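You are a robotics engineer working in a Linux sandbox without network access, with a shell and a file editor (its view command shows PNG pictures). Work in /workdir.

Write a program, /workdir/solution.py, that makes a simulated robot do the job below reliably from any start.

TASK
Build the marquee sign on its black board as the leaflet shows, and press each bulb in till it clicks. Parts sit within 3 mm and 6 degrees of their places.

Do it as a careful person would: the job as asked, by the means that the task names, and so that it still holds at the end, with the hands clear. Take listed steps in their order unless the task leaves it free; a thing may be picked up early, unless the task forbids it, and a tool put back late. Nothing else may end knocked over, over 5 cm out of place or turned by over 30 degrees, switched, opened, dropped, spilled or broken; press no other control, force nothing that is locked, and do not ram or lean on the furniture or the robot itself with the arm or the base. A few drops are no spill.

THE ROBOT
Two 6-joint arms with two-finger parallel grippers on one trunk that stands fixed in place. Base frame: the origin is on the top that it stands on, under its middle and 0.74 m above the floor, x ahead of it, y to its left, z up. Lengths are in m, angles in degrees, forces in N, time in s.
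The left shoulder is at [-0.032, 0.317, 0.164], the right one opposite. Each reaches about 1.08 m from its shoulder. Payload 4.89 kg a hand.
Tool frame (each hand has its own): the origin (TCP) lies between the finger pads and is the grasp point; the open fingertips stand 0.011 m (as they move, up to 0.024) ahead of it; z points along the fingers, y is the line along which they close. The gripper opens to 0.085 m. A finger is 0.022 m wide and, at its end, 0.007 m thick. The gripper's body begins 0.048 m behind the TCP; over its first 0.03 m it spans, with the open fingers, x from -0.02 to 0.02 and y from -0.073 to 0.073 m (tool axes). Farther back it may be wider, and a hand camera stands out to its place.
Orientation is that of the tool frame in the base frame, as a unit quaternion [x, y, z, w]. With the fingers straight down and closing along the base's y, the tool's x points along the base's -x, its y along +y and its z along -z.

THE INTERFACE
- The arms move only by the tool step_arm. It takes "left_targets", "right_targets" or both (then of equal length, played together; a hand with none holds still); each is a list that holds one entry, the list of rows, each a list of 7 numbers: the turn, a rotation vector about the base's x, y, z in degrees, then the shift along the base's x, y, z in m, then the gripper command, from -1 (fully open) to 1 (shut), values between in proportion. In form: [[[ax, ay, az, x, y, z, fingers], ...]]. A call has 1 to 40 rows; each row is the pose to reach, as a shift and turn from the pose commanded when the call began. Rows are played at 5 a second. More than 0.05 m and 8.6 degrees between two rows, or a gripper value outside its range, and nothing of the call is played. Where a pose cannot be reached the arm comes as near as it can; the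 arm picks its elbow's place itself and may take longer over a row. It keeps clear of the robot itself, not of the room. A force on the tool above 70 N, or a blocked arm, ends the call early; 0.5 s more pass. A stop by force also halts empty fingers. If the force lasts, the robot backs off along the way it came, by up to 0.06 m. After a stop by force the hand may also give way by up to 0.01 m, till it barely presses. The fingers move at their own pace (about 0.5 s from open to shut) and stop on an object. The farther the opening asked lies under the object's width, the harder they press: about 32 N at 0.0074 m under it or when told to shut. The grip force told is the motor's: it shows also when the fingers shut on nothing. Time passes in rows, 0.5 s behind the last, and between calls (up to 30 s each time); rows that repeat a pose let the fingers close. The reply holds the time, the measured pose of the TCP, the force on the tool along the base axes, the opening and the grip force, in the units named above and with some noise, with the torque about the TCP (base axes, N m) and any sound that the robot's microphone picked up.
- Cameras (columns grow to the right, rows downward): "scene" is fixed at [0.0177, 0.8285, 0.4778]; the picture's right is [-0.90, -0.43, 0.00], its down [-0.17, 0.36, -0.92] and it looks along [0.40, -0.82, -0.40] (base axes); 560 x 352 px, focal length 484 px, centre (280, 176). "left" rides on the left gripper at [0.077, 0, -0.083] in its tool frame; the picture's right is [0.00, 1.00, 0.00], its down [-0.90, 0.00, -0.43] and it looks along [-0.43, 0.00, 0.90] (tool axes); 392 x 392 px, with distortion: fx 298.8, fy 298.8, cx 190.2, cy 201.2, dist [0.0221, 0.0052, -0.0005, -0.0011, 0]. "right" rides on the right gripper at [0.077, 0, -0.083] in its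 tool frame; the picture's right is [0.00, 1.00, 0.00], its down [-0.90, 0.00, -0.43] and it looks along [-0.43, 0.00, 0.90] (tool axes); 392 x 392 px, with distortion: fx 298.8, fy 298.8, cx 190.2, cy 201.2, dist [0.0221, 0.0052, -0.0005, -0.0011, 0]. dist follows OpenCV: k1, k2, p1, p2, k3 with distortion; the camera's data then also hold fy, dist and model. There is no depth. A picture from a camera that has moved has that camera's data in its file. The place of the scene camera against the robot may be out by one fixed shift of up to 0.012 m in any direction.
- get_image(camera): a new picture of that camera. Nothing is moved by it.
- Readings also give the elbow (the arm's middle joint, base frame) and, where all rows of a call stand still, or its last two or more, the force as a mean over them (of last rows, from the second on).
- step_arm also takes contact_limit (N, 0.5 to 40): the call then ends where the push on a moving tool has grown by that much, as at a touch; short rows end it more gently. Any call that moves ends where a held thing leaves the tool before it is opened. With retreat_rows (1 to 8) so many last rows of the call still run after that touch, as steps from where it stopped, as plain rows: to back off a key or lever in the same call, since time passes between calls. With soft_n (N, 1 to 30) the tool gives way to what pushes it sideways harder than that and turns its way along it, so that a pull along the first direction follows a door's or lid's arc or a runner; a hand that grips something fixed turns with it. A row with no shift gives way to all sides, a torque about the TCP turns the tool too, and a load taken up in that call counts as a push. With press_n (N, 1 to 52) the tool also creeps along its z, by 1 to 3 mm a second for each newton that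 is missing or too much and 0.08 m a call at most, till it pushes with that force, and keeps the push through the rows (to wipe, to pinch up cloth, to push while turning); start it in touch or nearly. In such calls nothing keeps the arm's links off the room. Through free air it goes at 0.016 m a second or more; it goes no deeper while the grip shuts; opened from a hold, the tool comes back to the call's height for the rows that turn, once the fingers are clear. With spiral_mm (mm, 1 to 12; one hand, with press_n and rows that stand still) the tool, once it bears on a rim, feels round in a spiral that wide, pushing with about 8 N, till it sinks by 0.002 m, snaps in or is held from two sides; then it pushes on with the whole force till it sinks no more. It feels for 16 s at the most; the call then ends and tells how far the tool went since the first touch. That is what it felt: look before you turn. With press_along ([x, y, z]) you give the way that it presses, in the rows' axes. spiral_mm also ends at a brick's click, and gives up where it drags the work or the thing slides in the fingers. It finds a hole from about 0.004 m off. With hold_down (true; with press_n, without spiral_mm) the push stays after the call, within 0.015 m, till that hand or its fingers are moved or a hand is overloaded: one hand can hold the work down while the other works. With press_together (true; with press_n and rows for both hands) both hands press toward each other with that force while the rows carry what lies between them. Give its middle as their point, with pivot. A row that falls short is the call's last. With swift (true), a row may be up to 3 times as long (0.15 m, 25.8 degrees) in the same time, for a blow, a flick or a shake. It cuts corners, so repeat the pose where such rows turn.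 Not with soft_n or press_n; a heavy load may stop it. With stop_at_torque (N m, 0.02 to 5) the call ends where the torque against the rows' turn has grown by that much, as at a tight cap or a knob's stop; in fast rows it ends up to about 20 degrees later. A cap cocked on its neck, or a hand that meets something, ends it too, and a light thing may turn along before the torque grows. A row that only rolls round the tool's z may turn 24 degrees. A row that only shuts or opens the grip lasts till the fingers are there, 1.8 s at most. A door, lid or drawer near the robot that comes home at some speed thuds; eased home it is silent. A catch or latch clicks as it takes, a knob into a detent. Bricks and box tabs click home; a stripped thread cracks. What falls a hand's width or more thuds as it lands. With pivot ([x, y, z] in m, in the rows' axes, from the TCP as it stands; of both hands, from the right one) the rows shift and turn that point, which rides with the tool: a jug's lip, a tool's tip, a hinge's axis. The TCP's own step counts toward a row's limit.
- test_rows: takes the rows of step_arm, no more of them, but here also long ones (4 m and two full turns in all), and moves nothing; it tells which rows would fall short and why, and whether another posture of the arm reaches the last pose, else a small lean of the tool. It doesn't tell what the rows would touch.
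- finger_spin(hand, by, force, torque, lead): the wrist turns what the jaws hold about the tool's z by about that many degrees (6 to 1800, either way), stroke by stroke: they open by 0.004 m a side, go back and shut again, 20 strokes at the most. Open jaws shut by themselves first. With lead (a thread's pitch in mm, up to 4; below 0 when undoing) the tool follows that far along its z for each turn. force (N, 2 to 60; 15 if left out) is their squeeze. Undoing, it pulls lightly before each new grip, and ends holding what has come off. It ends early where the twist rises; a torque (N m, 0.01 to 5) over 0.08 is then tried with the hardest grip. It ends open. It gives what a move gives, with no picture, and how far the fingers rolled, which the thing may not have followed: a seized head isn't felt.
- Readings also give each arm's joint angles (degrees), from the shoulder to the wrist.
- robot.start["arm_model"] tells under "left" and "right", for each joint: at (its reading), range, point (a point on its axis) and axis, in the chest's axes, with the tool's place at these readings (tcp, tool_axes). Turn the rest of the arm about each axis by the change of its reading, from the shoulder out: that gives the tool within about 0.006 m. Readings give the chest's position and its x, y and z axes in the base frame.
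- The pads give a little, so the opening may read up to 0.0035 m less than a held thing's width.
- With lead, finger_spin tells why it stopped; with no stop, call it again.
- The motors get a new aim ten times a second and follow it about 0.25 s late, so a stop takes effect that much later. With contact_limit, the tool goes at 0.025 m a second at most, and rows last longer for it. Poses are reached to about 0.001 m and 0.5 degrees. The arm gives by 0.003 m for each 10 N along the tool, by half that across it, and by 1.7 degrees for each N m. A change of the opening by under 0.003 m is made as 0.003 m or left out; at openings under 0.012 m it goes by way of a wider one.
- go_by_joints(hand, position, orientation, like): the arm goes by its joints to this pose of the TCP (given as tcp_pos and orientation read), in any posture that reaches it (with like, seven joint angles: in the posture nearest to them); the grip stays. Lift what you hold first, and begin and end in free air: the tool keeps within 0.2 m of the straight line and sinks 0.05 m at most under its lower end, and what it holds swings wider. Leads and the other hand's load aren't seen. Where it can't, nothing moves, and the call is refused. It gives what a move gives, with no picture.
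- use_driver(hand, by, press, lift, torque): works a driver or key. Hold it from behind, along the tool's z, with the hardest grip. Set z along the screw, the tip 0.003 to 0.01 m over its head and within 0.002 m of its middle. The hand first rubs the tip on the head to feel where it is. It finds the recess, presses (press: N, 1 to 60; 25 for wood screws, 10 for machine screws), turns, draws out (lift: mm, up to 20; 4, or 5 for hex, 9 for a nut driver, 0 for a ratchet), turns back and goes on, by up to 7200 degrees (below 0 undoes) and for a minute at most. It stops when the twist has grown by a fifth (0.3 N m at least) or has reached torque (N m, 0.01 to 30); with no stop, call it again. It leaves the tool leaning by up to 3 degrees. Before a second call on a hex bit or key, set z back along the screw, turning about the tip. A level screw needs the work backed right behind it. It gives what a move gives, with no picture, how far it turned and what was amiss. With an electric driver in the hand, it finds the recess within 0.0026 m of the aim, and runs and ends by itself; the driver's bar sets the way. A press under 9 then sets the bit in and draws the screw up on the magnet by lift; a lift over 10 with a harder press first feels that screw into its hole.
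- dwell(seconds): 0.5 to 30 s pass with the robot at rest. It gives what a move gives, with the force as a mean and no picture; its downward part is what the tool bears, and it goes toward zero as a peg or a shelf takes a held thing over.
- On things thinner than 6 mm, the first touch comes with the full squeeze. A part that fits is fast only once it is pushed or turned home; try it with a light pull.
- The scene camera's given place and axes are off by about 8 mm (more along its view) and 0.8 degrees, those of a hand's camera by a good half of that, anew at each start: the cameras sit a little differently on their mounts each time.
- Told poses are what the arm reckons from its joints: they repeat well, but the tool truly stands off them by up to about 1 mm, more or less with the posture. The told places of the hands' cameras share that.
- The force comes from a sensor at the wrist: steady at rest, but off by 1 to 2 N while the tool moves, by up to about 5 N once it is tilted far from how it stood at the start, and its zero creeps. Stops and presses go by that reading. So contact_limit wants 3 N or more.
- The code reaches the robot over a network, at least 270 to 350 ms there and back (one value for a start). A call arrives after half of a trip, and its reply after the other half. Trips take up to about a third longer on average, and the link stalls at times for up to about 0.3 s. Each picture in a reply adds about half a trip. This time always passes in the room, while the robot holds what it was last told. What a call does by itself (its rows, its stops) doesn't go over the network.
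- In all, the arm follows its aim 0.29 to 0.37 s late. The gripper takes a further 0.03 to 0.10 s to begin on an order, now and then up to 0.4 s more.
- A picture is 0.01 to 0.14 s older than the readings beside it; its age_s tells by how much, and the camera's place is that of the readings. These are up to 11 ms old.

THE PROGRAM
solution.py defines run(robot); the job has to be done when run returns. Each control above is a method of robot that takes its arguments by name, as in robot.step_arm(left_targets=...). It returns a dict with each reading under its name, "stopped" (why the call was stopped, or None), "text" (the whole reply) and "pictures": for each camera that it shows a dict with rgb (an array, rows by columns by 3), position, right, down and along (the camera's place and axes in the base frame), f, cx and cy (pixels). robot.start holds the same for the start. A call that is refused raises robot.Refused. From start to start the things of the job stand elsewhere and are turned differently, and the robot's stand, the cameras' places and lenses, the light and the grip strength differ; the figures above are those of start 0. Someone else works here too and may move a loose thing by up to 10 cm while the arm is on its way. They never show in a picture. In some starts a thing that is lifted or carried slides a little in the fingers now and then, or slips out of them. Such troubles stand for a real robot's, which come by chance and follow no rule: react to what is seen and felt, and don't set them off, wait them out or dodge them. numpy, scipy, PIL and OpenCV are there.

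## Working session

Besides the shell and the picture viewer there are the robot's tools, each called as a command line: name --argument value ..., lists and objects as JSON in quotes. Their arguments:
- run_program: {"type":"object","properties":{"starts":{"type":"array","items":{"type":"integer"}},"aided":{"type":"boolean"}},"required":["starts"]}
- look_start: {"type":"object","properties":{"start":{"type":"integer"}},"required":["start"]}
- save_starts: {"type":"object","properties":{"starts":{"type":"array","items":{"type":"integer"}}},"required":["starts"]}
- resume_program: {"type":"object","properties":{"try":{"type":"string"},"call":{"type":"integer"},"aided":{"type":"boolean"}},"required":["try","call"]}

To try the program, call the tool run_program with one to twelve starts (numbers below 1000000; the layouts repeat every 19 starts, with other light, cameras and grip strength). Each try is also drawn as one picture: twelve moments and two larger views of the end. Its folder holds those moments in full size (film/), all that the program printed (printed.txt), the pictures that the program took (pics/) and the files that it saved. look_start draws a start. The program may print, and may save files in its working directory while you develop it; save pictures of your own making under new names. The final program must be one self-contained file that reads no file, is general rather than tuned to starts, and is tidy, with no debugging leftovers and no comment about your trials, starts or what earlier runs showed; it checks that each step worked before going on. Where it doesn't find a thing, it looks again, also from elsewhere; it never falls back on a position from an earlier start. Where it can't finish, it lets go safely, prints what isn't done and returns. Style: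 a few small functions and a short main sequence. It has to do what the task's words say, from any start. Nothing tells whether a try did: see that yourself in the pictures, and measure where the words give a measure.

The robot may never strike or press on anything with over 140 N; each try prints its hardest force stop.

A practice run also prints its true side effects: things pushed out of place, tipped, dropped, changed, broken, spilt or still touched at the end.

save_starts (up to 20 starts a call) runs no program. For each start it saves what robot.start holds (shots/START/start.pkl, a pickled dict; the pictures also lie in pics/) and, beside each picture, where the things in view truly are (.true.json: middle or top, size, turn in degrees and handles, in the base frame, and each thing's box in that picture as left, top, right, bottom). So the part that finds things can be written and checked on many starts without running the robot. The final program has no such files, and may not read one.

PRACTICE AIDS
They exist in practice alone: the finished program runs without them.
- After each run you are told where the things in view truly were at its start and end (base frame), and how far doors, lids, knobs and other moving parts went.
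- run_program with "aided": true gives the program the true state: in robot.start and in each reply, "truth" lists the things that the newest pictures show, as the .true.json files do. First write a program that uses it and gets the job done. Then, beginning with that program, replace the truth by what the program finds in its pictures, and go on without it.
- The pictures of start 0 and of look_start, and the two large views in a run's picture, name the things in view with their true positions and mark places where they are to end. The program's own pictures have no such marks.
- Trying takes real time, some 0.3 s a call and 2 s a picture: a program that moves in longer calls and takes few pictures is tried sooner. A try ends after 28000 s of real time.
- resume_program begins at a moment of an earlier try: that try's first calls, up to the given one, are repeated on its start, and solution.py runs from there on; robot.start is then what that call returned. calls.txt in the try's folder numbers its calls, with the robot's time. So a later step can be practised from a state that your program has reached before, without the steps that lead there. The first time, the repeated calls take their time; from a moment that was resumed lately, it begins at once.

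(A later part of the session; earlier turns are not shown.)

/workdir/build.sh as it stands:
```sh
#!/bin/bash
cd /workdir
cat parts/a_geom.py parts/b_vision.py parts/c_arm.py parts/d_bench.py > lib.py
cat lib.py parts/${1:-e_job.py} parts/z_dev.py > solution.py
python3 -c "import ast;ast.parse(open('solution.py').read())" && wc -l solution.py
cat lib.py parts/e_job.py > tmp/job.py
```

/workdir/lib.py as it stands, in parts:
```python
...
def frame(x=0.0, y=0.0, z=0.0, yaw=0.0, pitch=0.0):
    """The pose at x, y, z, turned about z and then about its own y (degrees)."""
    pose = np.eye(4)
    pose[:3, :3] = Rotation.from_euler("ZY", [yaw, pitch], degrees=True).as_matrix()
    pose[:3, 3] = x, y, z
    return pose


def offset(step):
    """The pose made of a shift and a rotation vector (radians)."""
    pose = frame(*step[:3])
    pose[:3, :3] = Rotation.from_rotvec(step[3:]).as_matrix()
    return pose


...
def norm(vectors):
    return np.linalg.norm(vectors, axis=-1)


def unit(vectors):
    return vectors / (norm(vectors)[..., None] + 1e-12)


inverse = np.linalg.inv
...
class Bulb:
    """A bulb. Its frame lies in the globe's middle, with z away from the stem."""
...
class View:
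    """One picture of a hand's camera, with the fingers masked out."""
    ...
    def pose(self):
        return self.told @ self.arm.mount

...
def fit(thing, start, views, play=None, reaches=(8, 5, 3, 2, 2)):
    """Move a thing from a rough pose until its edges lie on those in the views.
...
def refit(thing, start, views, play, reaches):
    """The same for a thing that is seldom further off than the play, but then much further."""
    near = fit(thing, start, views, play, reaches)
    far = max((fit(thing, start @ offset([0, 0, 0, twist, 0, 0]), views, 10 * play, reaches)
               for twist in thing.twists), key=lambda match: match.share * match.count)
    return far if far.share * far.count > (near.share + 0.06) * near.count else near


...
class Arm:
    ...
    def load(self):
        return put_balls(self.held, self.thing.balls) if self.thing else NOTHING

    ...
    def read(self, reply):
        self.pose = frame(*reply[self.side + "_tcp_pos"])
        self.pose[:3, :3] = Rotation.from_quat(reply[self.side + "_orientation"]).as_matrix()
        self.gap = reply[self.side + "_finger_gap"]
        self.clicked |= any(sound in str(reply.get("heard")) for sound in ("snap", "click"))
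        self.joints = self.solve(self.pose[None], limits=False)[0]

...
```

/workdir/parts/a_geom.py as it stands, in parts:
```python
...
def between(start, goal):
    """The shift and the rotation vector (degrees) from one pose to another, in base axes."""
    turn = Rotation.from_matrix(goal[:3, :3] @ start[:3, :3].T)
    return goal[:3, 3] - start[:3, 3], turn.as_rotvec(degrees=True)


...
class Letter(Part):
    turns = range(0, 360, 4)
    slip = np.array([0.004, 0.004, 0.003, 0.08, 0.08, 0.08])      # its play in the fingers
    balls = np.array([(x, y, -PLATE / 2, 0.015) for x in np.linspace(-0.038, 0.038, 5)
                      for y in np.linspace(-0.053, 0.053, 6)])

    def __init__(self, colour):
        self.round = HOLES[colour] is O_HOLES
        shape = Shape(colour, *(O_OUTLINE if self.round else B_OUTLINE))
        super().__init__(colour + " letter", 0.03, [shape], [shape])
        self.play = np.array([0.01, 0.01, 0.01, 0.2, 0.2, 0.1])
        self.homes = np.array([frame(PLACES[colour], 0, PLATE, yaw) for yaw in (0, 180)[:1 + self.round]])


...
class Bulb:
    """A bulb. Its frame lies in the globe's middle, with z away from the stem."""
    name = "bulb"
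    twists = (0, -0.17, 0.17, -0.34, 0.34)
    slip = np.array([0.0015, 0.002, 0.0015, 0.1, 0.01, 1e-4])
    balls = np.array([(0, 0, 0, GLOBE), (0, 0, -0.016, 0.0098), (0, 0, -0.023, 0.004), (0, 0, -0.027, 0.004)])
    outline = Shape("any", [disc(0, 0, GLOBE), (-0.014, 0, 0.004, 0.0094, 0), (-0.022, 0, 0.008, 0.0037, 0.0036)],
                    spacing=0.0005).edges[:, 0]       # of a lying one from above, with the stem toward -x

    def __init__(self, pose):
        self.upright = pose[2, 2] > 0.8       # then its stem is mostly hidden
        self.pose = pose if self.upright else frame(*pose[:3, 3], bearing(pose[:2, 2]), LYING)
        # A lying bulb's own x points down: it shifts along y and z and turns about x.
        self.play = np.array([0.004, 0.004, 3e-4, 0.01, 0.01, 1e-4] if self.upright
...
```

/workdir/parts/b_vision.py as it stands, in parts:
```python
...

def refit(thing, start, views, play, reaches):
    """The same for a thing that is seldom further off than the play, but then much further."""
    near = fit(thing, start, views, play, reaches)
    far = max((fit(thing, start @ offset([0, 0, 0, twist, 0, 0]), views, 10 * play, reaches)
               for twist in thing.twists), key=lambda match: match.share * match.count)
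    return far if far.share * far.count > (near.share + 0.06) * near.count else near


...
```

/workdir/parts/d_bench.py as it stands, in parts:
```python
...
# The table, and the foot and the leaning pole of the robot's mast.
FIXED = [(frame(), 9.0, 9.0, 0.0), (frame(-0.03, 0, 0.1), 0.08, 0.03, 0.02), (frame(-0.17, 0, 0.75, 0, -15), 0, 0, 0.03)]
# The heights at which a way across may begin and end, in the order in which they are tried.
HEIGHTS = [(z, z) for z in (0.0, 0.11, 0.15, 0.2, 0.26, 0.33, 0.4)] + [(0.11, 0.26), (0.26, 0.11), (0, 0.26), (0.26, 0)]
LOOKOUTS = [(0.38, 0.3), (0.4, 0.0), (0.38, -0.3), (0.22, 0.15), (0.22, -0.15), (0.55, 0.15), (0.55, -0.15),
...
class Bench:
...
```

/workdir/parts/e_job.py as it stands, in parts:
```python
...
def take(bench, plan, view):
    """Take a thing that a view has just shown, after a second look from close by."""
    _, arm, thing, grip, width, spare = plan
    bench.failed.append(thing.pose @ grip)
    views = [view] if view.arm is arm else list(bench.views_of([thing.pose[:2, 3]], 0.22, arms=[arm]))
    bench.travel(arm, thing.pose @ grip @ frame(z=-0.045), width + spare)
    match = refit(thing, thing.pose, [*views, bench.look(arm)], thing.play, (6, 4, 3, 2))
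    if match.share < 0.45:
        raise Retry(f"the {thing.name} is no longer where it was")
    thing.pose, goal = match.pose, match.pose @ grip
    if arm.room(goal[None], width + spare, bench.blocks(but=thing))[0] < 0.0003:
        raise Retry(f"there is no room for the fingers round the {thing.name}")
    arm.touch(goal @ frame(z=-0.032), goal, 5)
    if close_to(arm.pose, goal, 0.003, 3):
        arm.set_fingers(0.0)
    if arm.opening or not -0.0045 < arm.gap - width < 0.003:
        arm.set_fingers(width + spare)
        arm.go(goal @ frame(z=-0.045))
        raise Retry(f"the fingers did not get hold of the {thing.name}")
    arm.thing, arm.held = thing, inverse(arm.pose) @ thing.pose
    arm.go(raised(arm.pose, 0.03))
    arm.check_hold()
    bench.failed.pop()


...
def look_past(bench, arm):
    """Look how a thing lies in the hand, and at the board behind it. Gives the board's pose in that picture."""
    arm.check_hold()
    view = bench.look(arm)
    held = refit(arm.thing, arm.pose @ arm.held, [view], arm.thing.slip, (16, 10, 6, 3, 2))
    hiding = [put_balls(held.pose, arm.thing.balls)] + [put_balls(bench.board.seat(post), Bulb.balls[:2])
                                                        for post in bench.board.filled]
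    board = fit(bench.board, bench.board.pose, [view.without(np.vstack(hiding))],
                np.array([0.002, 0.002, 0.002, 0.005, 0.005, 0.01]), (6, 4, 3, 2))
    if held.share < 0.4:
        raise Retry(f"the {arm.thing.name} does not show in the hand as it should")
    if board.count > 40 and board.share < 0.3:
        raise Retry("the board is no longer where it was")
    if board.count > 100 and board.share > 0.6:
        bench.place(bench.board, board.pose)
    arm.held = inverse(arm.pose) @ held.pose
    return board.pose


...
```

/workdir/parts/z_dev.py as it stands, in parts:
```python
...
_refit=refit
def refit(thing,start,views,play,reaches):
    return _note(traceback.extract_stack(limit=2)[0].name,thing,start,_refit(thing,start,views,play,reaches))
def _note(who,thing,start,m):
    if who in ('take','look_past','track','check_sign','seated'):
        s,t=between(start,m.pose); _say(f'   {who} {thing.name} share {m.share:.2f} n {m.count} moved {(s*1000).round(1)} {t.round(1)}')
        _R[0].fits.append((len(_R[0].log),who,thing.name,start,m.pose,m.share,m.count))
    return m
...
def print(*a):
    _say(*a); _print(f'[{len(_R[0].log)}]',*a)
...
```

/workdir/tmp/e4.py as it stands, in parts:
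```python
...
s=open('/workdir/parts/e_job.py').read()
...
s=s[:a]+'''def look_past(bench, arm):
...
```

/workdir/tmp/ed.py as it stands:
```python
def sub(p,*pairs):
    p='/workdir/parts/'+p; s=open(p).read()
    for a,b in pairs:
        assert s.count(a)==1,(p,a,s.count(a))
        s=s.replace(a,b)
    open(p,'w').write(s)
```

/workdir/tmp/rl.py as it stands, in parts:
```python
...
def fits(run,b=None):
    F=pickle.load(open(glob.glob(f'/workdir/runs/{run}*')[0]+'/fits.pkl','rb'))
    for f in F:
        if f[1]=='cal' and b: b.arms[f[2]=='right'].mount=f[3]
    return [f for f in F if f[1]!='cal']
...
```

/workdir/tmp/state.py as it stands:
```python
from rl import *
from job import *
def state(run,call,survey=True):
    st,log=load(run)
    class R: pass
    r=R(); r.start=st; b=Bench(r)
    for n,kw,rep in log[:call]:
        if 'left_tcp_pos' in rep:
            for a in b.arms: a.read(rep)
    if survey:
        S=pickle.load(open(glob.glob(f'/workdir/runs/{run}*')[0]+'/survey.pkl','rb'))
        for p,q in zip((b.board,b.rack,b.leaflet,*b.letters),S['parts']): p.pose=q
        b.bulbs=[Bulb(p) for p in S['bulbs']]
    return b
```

```bash
cd /workdir/tmp && cat > evseq.py <<'E'
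from state import *
import types
from multiprocessing import Pool
S=pickle.load(open('seq.pkl','rb'))
def mk(d):
    v=View.__new__(View); v.__dict__.update(d); v.rgb=v.rgb.astype(np.float32); v.clear=v.clear.astype(np.float32); v.arm=types.SimpleNamespace(mount=d['mount']); return v
R0=(16,10,6,3,2)
def sc(m): return m.share*m.count
def cur(u,st,v): return refit(u,st,[v],u.slip,R0)
def stay(margin,play=None,far=10,reach=(4,3,2,2)):
    def f(u,st,v):
        P=u.slip if play is None else np.array(play)
        near=fit(u,st,[v],P,reach)
        o=max([fit(u,st,[v],P,R0)]+[fit(u,st@offset([0,0,0,t,0,0]),[v],P*far,R0) for t in u.twists],key=sc)
        return o if sc(o)>(near.share+margin)*near.count else near
    return f
exec(open('strat.py').read())
def one(k):
    run,seq=S[k]; out=[]; V=[mk(s[1]) for s in seq]
    for f in STR.values():
        u=Bulb(frame()); u.upright=False; held=inverse(seq[0][4])@seq[0][2]; o=[]
        for (call,_,_,_,tool,T),v in zip(seq,V):
            m=f(u,tool@held,v); held=inverse(tool)@m.pose
            o.append([*(held@[0,0,-0.03,1])[:3],*held[:3,3],m.share,*((m.pose@[0,0,-0.0086,1])[:3]-T if T is not None else [np.nan]*3)])
        out.append(o)
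    return np.array(out)
if __name__=='__main__':
    R=Pool(2).map(one,range(len(S)),8); pickle.dump(R,open('seqres.pkl','wb'))
    for j,name in enumerate(STR):
        J=np.concatenate([norm(np.diff(r[j,:,:3],axis=0)) for r in R])*1e3; A=np.concatenate([r[j] for r in R]); G=A[:,3:6]-np.median(A[:,3:6],axis=0)
        E=norm(A[~np.isnan(A[:,7]),7:9])*1e3; D=np.abs(G@unit(np.array([-0.077,0,0.1])))*1e3
        print(f'{name:14s} jump',np.percentile(J,[50,90,99]).round(2),(J>2).sum(),(J>3.5).sum(),'| depth dev',np.percentile(D,[50,90,99]).round(2),(D>2.5).sum(),'| truth',np.percentile(E,[50,90,99,100]).round(2),'| share',np.percentile(A[:,6],[0,1,50]).round(2))
E
cat > strat.py <<'E'
STR={'cur':cur,'stay.06':stay(0.06),'stay.15':stay(0.15),
 'tight.1':stay(0.1,[0.0005,0.0005,0.0015,0.1,0.01,1e-4],np.array([2,2,10,10,10,10])),
 'tight2.1':stay(0.1,[0.0003,0.0005,0.0015,0.1,0.01,1e-4],np.array([3,2,3,10,10,10]),(6,4,3,2))}
E
time python3 evseq.py
```

```text
cur            jump [0.56 1.88 5.41] 42 18 | depth dev [0.7  1.91 5.24] 44 | truth [0.95 2.19 4.4  8.38] | share [0.53 0.57 0.89]
stay.06        jump [0.56 1.88 4.94] 41 14 | depth dev [0.69 1.99 5.22] 50 | truth [0.98 2.17 4.69 7.96] | share [0.5  0.59 0.89]
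stay.15        jump [0.55 1.16 3.27] 11 2 | depth dev [0.66 1.79 3.65] 27 | truth [0.92 2.   4.01 6.41] | share [0.49 0.58 0.89]
tight.1        jump [0.46 0.87 2.54] 9 1 | depth dev [0.42 1.1  2.08] 7 | truth [0.77 1.57 2.41 3.42] | share [0.48 0.56 0.88]
tight2.1       jump [0.42 0.92 2.13] 7 0 | depth dev [0.33 1.04 2.  ] 3 | truth [0.8  1.63 2.39 3.18] | share [0.49 0.56 0.87]
real	3m56.930s
user	7m41.724s
sys	0m1.169s
```

```bash
cd /workdir/tmp && cat > strat.py <<'E'
def simple(margin,play,far,reach=(6,4,3,2)):
    def f(u,st,v):
        P=np.array(play); near=fit(u,st,[v],P,reach)
        o=max([fit(u,st@offset([0,0,0,t,0,0]),[v],P*far,R0) for t in u.twists],key=sc)
        return o if sc(o)>(near.share+margin)*near.count else near
    return f
STR={'A':simple(0.1,[0.0003,0.0005,0.0015,0.1,0.01,1e-4],np.array([3,3,3,10,10,10])),
 'B':simple(0.1,[0.0002,0.0002,0.001,0.1,0.01,1e-4],10),
 'C':simple(0.1,[0.0003,0.0005,0.0015,0.1,0.01,1e-4],5),
 'D':simple(0.15,[0.0003,0.0005,0.0015,0.1,0.01,1e-4],10),
 'E':simple(0.12,[0.0004,0.0004,0.0015,0.1,0.01,1e-4],4)}
E
time python3 evseq.py; cat > evslide.py <<'E'
from evseq import *
R=pickle.load(open('seqres.pkl','rb'))
def one(k):
    run,seq=S[k]; out=[]; V=[mk(s[1]) for s in seq[:2]]
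    for j,f in enumerate(STR.values()):
      o=[]
      for step in ([-0.006,0,0,0,0,0],[0,0,0.006,0,0,0],[0,0,0,0.3,0,0],[0,0,0,0,0.15,0]):
        u=Bulb(frame()); u.upright=False; held=inverse(seq[0][4])@seq[0][2]@offset(step)
        for (call,_,_,_,tool,T),v in zip(seq,V):
            m=f(u,tool@held,v); held=inverse(tool)@m.pose
        o.append(norm((held@[0,0,-0.03,1])[:3]-R[k][0,1,:3])*1e3)
      out.append(o)
    return out
if __name__=='__main__':
    A=np.array(Pool(2).map(one,[k for k in range(0,len(S),6) if len(S[k][1])>1]))
    for j,n in enumerate(STR): print(n,np.percentile(A[:,j],[50,90],axis=0).round(1).T.tolist())
E
time python3 evslide.py
```

```text
A              jump [0.42 0.86 2.47] 10 1 | depth dev [0.33 1.03 1.88] 2 | truth [0.8  1.59 2.12 2.23] | share [0.49 0.55 0.87]
B              jump [0.44 1.24 2.92] 22 3 | depth dev [0.5  1.74 2.79] 27 | truth [0.91 1.99 3.41 4.11] | share [0.54 0.56 0.88]
C              jump [0.42 0.93 2.15] 9 0 | depth dev [0.37 1.48 2.46] 8 | truth [0.82 1.85 3.14 3.85] | share [0.51 0.57 0.88]
D              jump [0.42 0.85 2.9 ] 13 3 | depth dev [0.31 1.08 3.  ] 27 | truth [0.85 1.74 3.59 4.37] | share [0.51 0.56 0.87]
E              jump [0.44 0.86 2.03] 5 1 | depth dev [0.38 1.15 2.59] 11 | truth [0.82 1.72 3.13 3.91] | share [0.48 0.56 0.87]
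A [[3.3, 6.2], [0.7, 7.5], [0.6, 1.2], [0.9, 2.3]]
B [[0.8, 2.5], [0.9, 2.7], [0.7, 1.5], [1.0, 2.4]]
C [[1.3, 4.6], [0.6, 5.5], [0.5, 1.3], [2.5, 4.3]]
D [[0.7, 2.3], [0.8, 8.3], [0.7, 1.5], [1.7, 4.5]]
E [[1.1, 3.9], [0.7, 5.5], [0.5, 1.3], [3.5, 4.8]]
real	3m45.785s
user	7m17.182s
sys	0m1.729s

real	1m54.974s
user	3m29.652s
sys	0m1.166s
```

```bash
cd /workdir/tmp && cat > strat.py <<'E'
def two(margin,play,far,reach=(6,4,3,2),R=R0):
    def f(u,st,v):
        near=fit(u,st,[v],np.array(play),reach)
        o=max([fit(u,st@offset([0,0,0,t,0,0]),[v],np.array(far),R) for t in u.twists],key=sc)
        return o if sc(o)>(near.share+margin)*near.count else near
    return f
N=[0.0003,0.0005,0.0015,0.1,0.01,1e-4]
STR={'F':two(0.1,N,[0.0012,0.001,0.01,1,0.1,1e-4]),
 'G':two(0.06,N,[0.001,0.001,0.01,1,0.1,1e-4]),
 'H':two(0.1,N,[0.0012,0.001,0.01,1,0.1,1e-4],R=(20,14,8,4,2,2)),
 'I':two(0.1,N,[0.0015,0.0005,0.01,1,0.06,1e-4],(4,3,2,2))}
E
python3 evseq.py; python3 evslide.py
```

```text
F              jump [0.41 0.9  2.55] 10 1 | depth dev [0.36 1.27 2.22] 7 | truth [0.8  1.69 2.78 3.44] | share [0.49 0.56 0.88]
G              jump [0.44 1.26 2.6 ] 11 0 | depth dev [0.38 1.27 2.38] 7 | truth [0.86 1.73 2.64 3.23] | share [0.5  0.57 0.88]
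H              jump [0.42 0.97 2.55] 12 1 | depth dev [0.36 1.32 2.37] 7 | truth [0.86 1.69 2.77 3.41] | share [0.5  0.55 0.88]
I              jump [0.42 0.92 2.34] 14 1 | depth dev [0.36 1.36 2.44] 8 | truth [0.81 1.77 3.06 3.76] | share [0.48 0.56 0.88]
F [[1.7, 5.1], [0.7, 6.1], [0.6, 1.3], [0.9, 2.5]]
G [[2.7, 5.3], [0.7, 3.2], [0.6, 1.1], [0.8, 1.7]]
H [[2.0, 5.4], [0.6, 1.3], [0.5, 1.2], [0.8, 2.9]]
I [[1.3, 4.6], [0.7, 5.3], [0.5, 1.1], [2.2, 4.3]]
```

```bash
cd /workdir/tmp && cat > e1.py <<'E'
from ed import sub
sub('b_vision.py',
('''def refit(thing, start, views, play, reaches):
    """The same for a thing that is seldom further off than the play, but then much further."""
    near = fit(thing, start, views, play, reaches)
    far = max((fit(thing, start @ offset([0, 0, 0, twist, 0, 0]), views, 10 * play, reaches)
               for twist in thing.twists), key=lambda match: match.share * match.count)
    return far if far.share * far.count > (near.share + 0.06) * near.count else near
''','''def refit(thing, start, views, usual, utmost, reaches):
    """The same for a thing that is seldom off by more than its usual play. A wider fit has to be clearly better."""
    near = fit(thing, start, views, usual, (6, 4, 3, 2))
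    far = max((fit(thing, start @ offset([0, 0, 0, twist, 0, 0]), views, utmost, reaches)
               for twist in thing.twists), key=lambda match: match.share * match.count)
    return far if far.share * far.count > (near.share + 0.08) * near.count else near
'''))
sub('a_geom.py',
('''    slip = np.array([0.004, 0.004, 0.003, 0.08, 0.08, 0.08])      # its play in the fingers
''','''    slip = np.outer((1, 5), (0.004, 0.004, 0.003, 0.08, 0.08, 0.08))      # its usual and utmost play in the fingers
'''),
('''    slip = np.array([0.0015, 0.002, 0.0015, 0.1, 0.01, 1e-4])
''','''    slip = np.array([(3e-4, 5e-4, 0.0015, 0.1, 0.01, 1e-4), (0.0013, 0.001, 0.01, 1.0, 0.1, 1e-4)])
'''))
sub('e_job.py',
('thing.play, (6, 4, 3, 2))','thing.play, 10 * thing.play, (6, 4, 3, 2))'),
('arm.thing.slip, (16, 10, 6, 3, 2))','*arm.thing.slip, (20, 14, 8, 4, 2, 2))'))
sub('z_dev.py',('''def refit(thing,start,views,play,reaches):
    return _note(traceback.extract_stack(limit=2)[0].name,thing,start,_refit(thing,start,views,play,reaches))''','''def refit(thing,start,*a):
    return _note(traceback.extract_stack(limit=2)[0].name,thing,start,_refit(thing,start,*a))'''))
E
python3 e1.py; grep -n "slip" ../parts/[a-e]_*.py | grep -v e_test | cut -c1-150; cd .. && ./build.sh && cd tmp && rm seq.pkl && cat > evlet.py <<'E'
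from state import *
import os
A=[]
for d in sorted(glob.glob('/workdir/runs/02[13]_*')+glob.glob('/workdir/runs/015_start[01]*')):
    run=os.path.basename(d); st,log=load(run); F=pickle.load(open(d+'/fits.pkl','rb'))
    class R: pass
    r=R(); r.start=st; b=Bench(r)
    for f in F:
        if f[1]=='cal': b.arms[f[2]=='right'].mount=f[3]
    want={f[0]-1:f for f in F if f[1]=='look_past' and 'letter' in f[2]}
    for i,(n,kw,rep) in enumerate(log[:130]):
        if n=='get_image':
            a=b.arms[kw['camera']=='right']
            if a.cast is None: View(rep['pictures'][a.side],a)
            if i in want:
                f=want[i]; L=[l for l in b.letters if l.name==f[2]][0]
                m=refit(L,f[3],[View(rep['pictures'][a.side],a)],*L.slip,(20,14,8,4,2,2))
                s,t=between(f[4],m.pose); mv=norm(between(f[3],f[4])[0]); A.append((norm(s)*1e3,norm(t),m.share-f[5]))
                if norm(s)>0.001 or mv>0.003: print(run,i,f[2],round(mv*1e3,1),(s*1e3).round(1),t.round(1),round(f[5],2),round(m.share,2))
        elif 'left_tcp_pos' in rep:
            for a in b.arms: a.read(rep)
print(len(A),np.percentile(A,[1,50,99],axis=0))
E
python3 evlet.py
```

```text
../parts/a_geom.py:189:    slip = np.outer((1, 5), (0.004, 0.004, 0.003, 0.08, 0.08, 0.08))      # its usual and utmost play in the fingers
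../parts/a_geom.py:254:    slip = np.array([(3e-4, 5e-4, 0.0015, 0.1, 0.01, 1e-4), (0.0013, 0.001, 0.01, 1.0, 0.1, 1e-4)])
../parts/c_arm.py:185:            raise Retry(f"the {self.thing.name} has slipped out of the fingers")
../parts/e_job.py:134:    held = refit(arm.thing, arm.pose @ arm.held, [view], *arm.thing.slip, (20, 14, 8, 4, 2, 2))
1422 solution.py
021_start121 67 purple letter 5.8 [ 0.  0. -0.] [ 0.  0. -0.] 0.82 0.82
021_start126 75 green letter 7.4 [-0. -0.  0.] [0. 0. 0.] 0.85 0.85
023_start130 57 purple letter 8.1 [ 0.   0.  -0.1] [ 0.  -0.1 -0. ] 0.82 0.83
023_start131 83 green letter 4.9 [-0.  0. -0.] [ 0. -0. -0.] 0.71 0.72
122 [[ 0.006   0.0124 -0.043 ]
 [ 0.0257  0.0393  0.0022]
 [ 0.1044  0.1589  0.0465]]
```

```bash
cd /workdir && cat lib.py parts/e_job.py > tmp/final.py && wc -l tmp/final.py && awk 'length>120 {print FILENAME": "FNR": "length}' tmp/final.py; python3 -m pyflakes tmp/final.py 2>&1 | head; python3 -m pycodestyle --max-line-length=120 tmp/final.py 2>&1 | head -5; python3 - <<'E'
import ast,re,collections
src=open('/workdir/tmp/final.py').read(); t=ast.parse(src)
names=collections.Counter(re.findall(r'[A-Za-z_]\w*',src))
for n in ast.walk(t):
    if isinstance(n,(ast.FunctionDef,ast.ClassDef)):
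        if names[n.name]<2: print('unused',n.name)
        if isinstance(n,ast.FunctionDef) and n.end_lineno-n.lineno>21: print('long',n.name,n.end_lineno-n.lineno+1)
    if isinstance(n,ast.Assign):
        for x in ast.walk(n.targets[0]):
            if isinstance(x,ast.Name) and names[x.id]<2: print('unused var',x.id)
            if isinstance(x,ast.Attribute) and names[x.attr]<2: print('unused attr',x.attr)
print(sum(isinstance(n,ast.FunctionDef) for n in ast.walk(t)))
E
grep -n -B3 -A1 "^# -----" tmp/final.py | head -70
```

```text
1341 tmp/final.py
tmp/final.py: 707: 121
python3.13: No module named pyflakes
python3.13: No module named pycodestyle
long fit 24
long calibrate 27
long take 23
long next_bulb 25
unused run
long edges 30
long posture 26
long route 30
unused attr index
129
21-    """The job cannot be finished."""
22-
23-
24:# ---------------------------------------------------------------- poses
25-
--
95-DOWN = frame(pitch=180)
96-
97-
98:# ---------------------------------------------------------------- the parts
99-
--
301-        return [(frame(*ball[:3]), 0.0, 0.0, ball[3]) for ball in put_balls(self.pose, self.balls)]
302-
303-
304:# ---------------------------------------------------------------- seeing
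305-
--
514-    return weight(match), Bulb(match.pose)
515-
516-
517:# ---------------------------------------------------------------- the arms
518-
--
701-            raise Retry(f"the {self.thing.name} has slipped out of the fingers")
702-
703-
704:# ---------------------------------------------------------------- the bench: what is where, and how to get there
705-
--
947-    raise GiveUp("one step failed again and again")
948-
949-
950:# ---------------------------------------------------------------- grips
951-
--
1039-                  + [(bulb, grips) for grips in overhead_grips() for bulb in bulbs if not bulb.upright])
1040-
1041-
1042:# ---------------------------------------------------------------- taking, bringing and letting go
1043-
--
1161-        bench.spot_bulbs(bench.inspect(part, 0.33))
1162-
1163-
1164:# ---------------------------------------------------------------- the job
1165-
```

```bash
cd /workdir/tmp && cat > e1.py <<'E'
from ed import sub
sub('d_bench.py',
('''FIXED = [(frame(), 9.0, 9.0, 0.0), (frame(-0.03, 0, 0.1), 0.08, 0.03, 0.02), (frame(-0.17, 0, 0.75, 0, -15), 0, 0, 0.03)]
''','''FIXED = [(frame(), 9.0, 9.0, 0.0), (frame(-0.03, 0, 0.1), 0.08, 0.03, 0.02),
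         (frame(-0.17, 0, 0.75, pitch=-15), 0.0, 0.0, 0.03)]
'''))
E
python3 e1.py; grep -n "\.index" final.py; cd .. && ./build.sh
```

```text
1141:        bench.bulbs[bench.bulbs.index(thing)] = Bulb(thing.pose)
1423 solution.py
```

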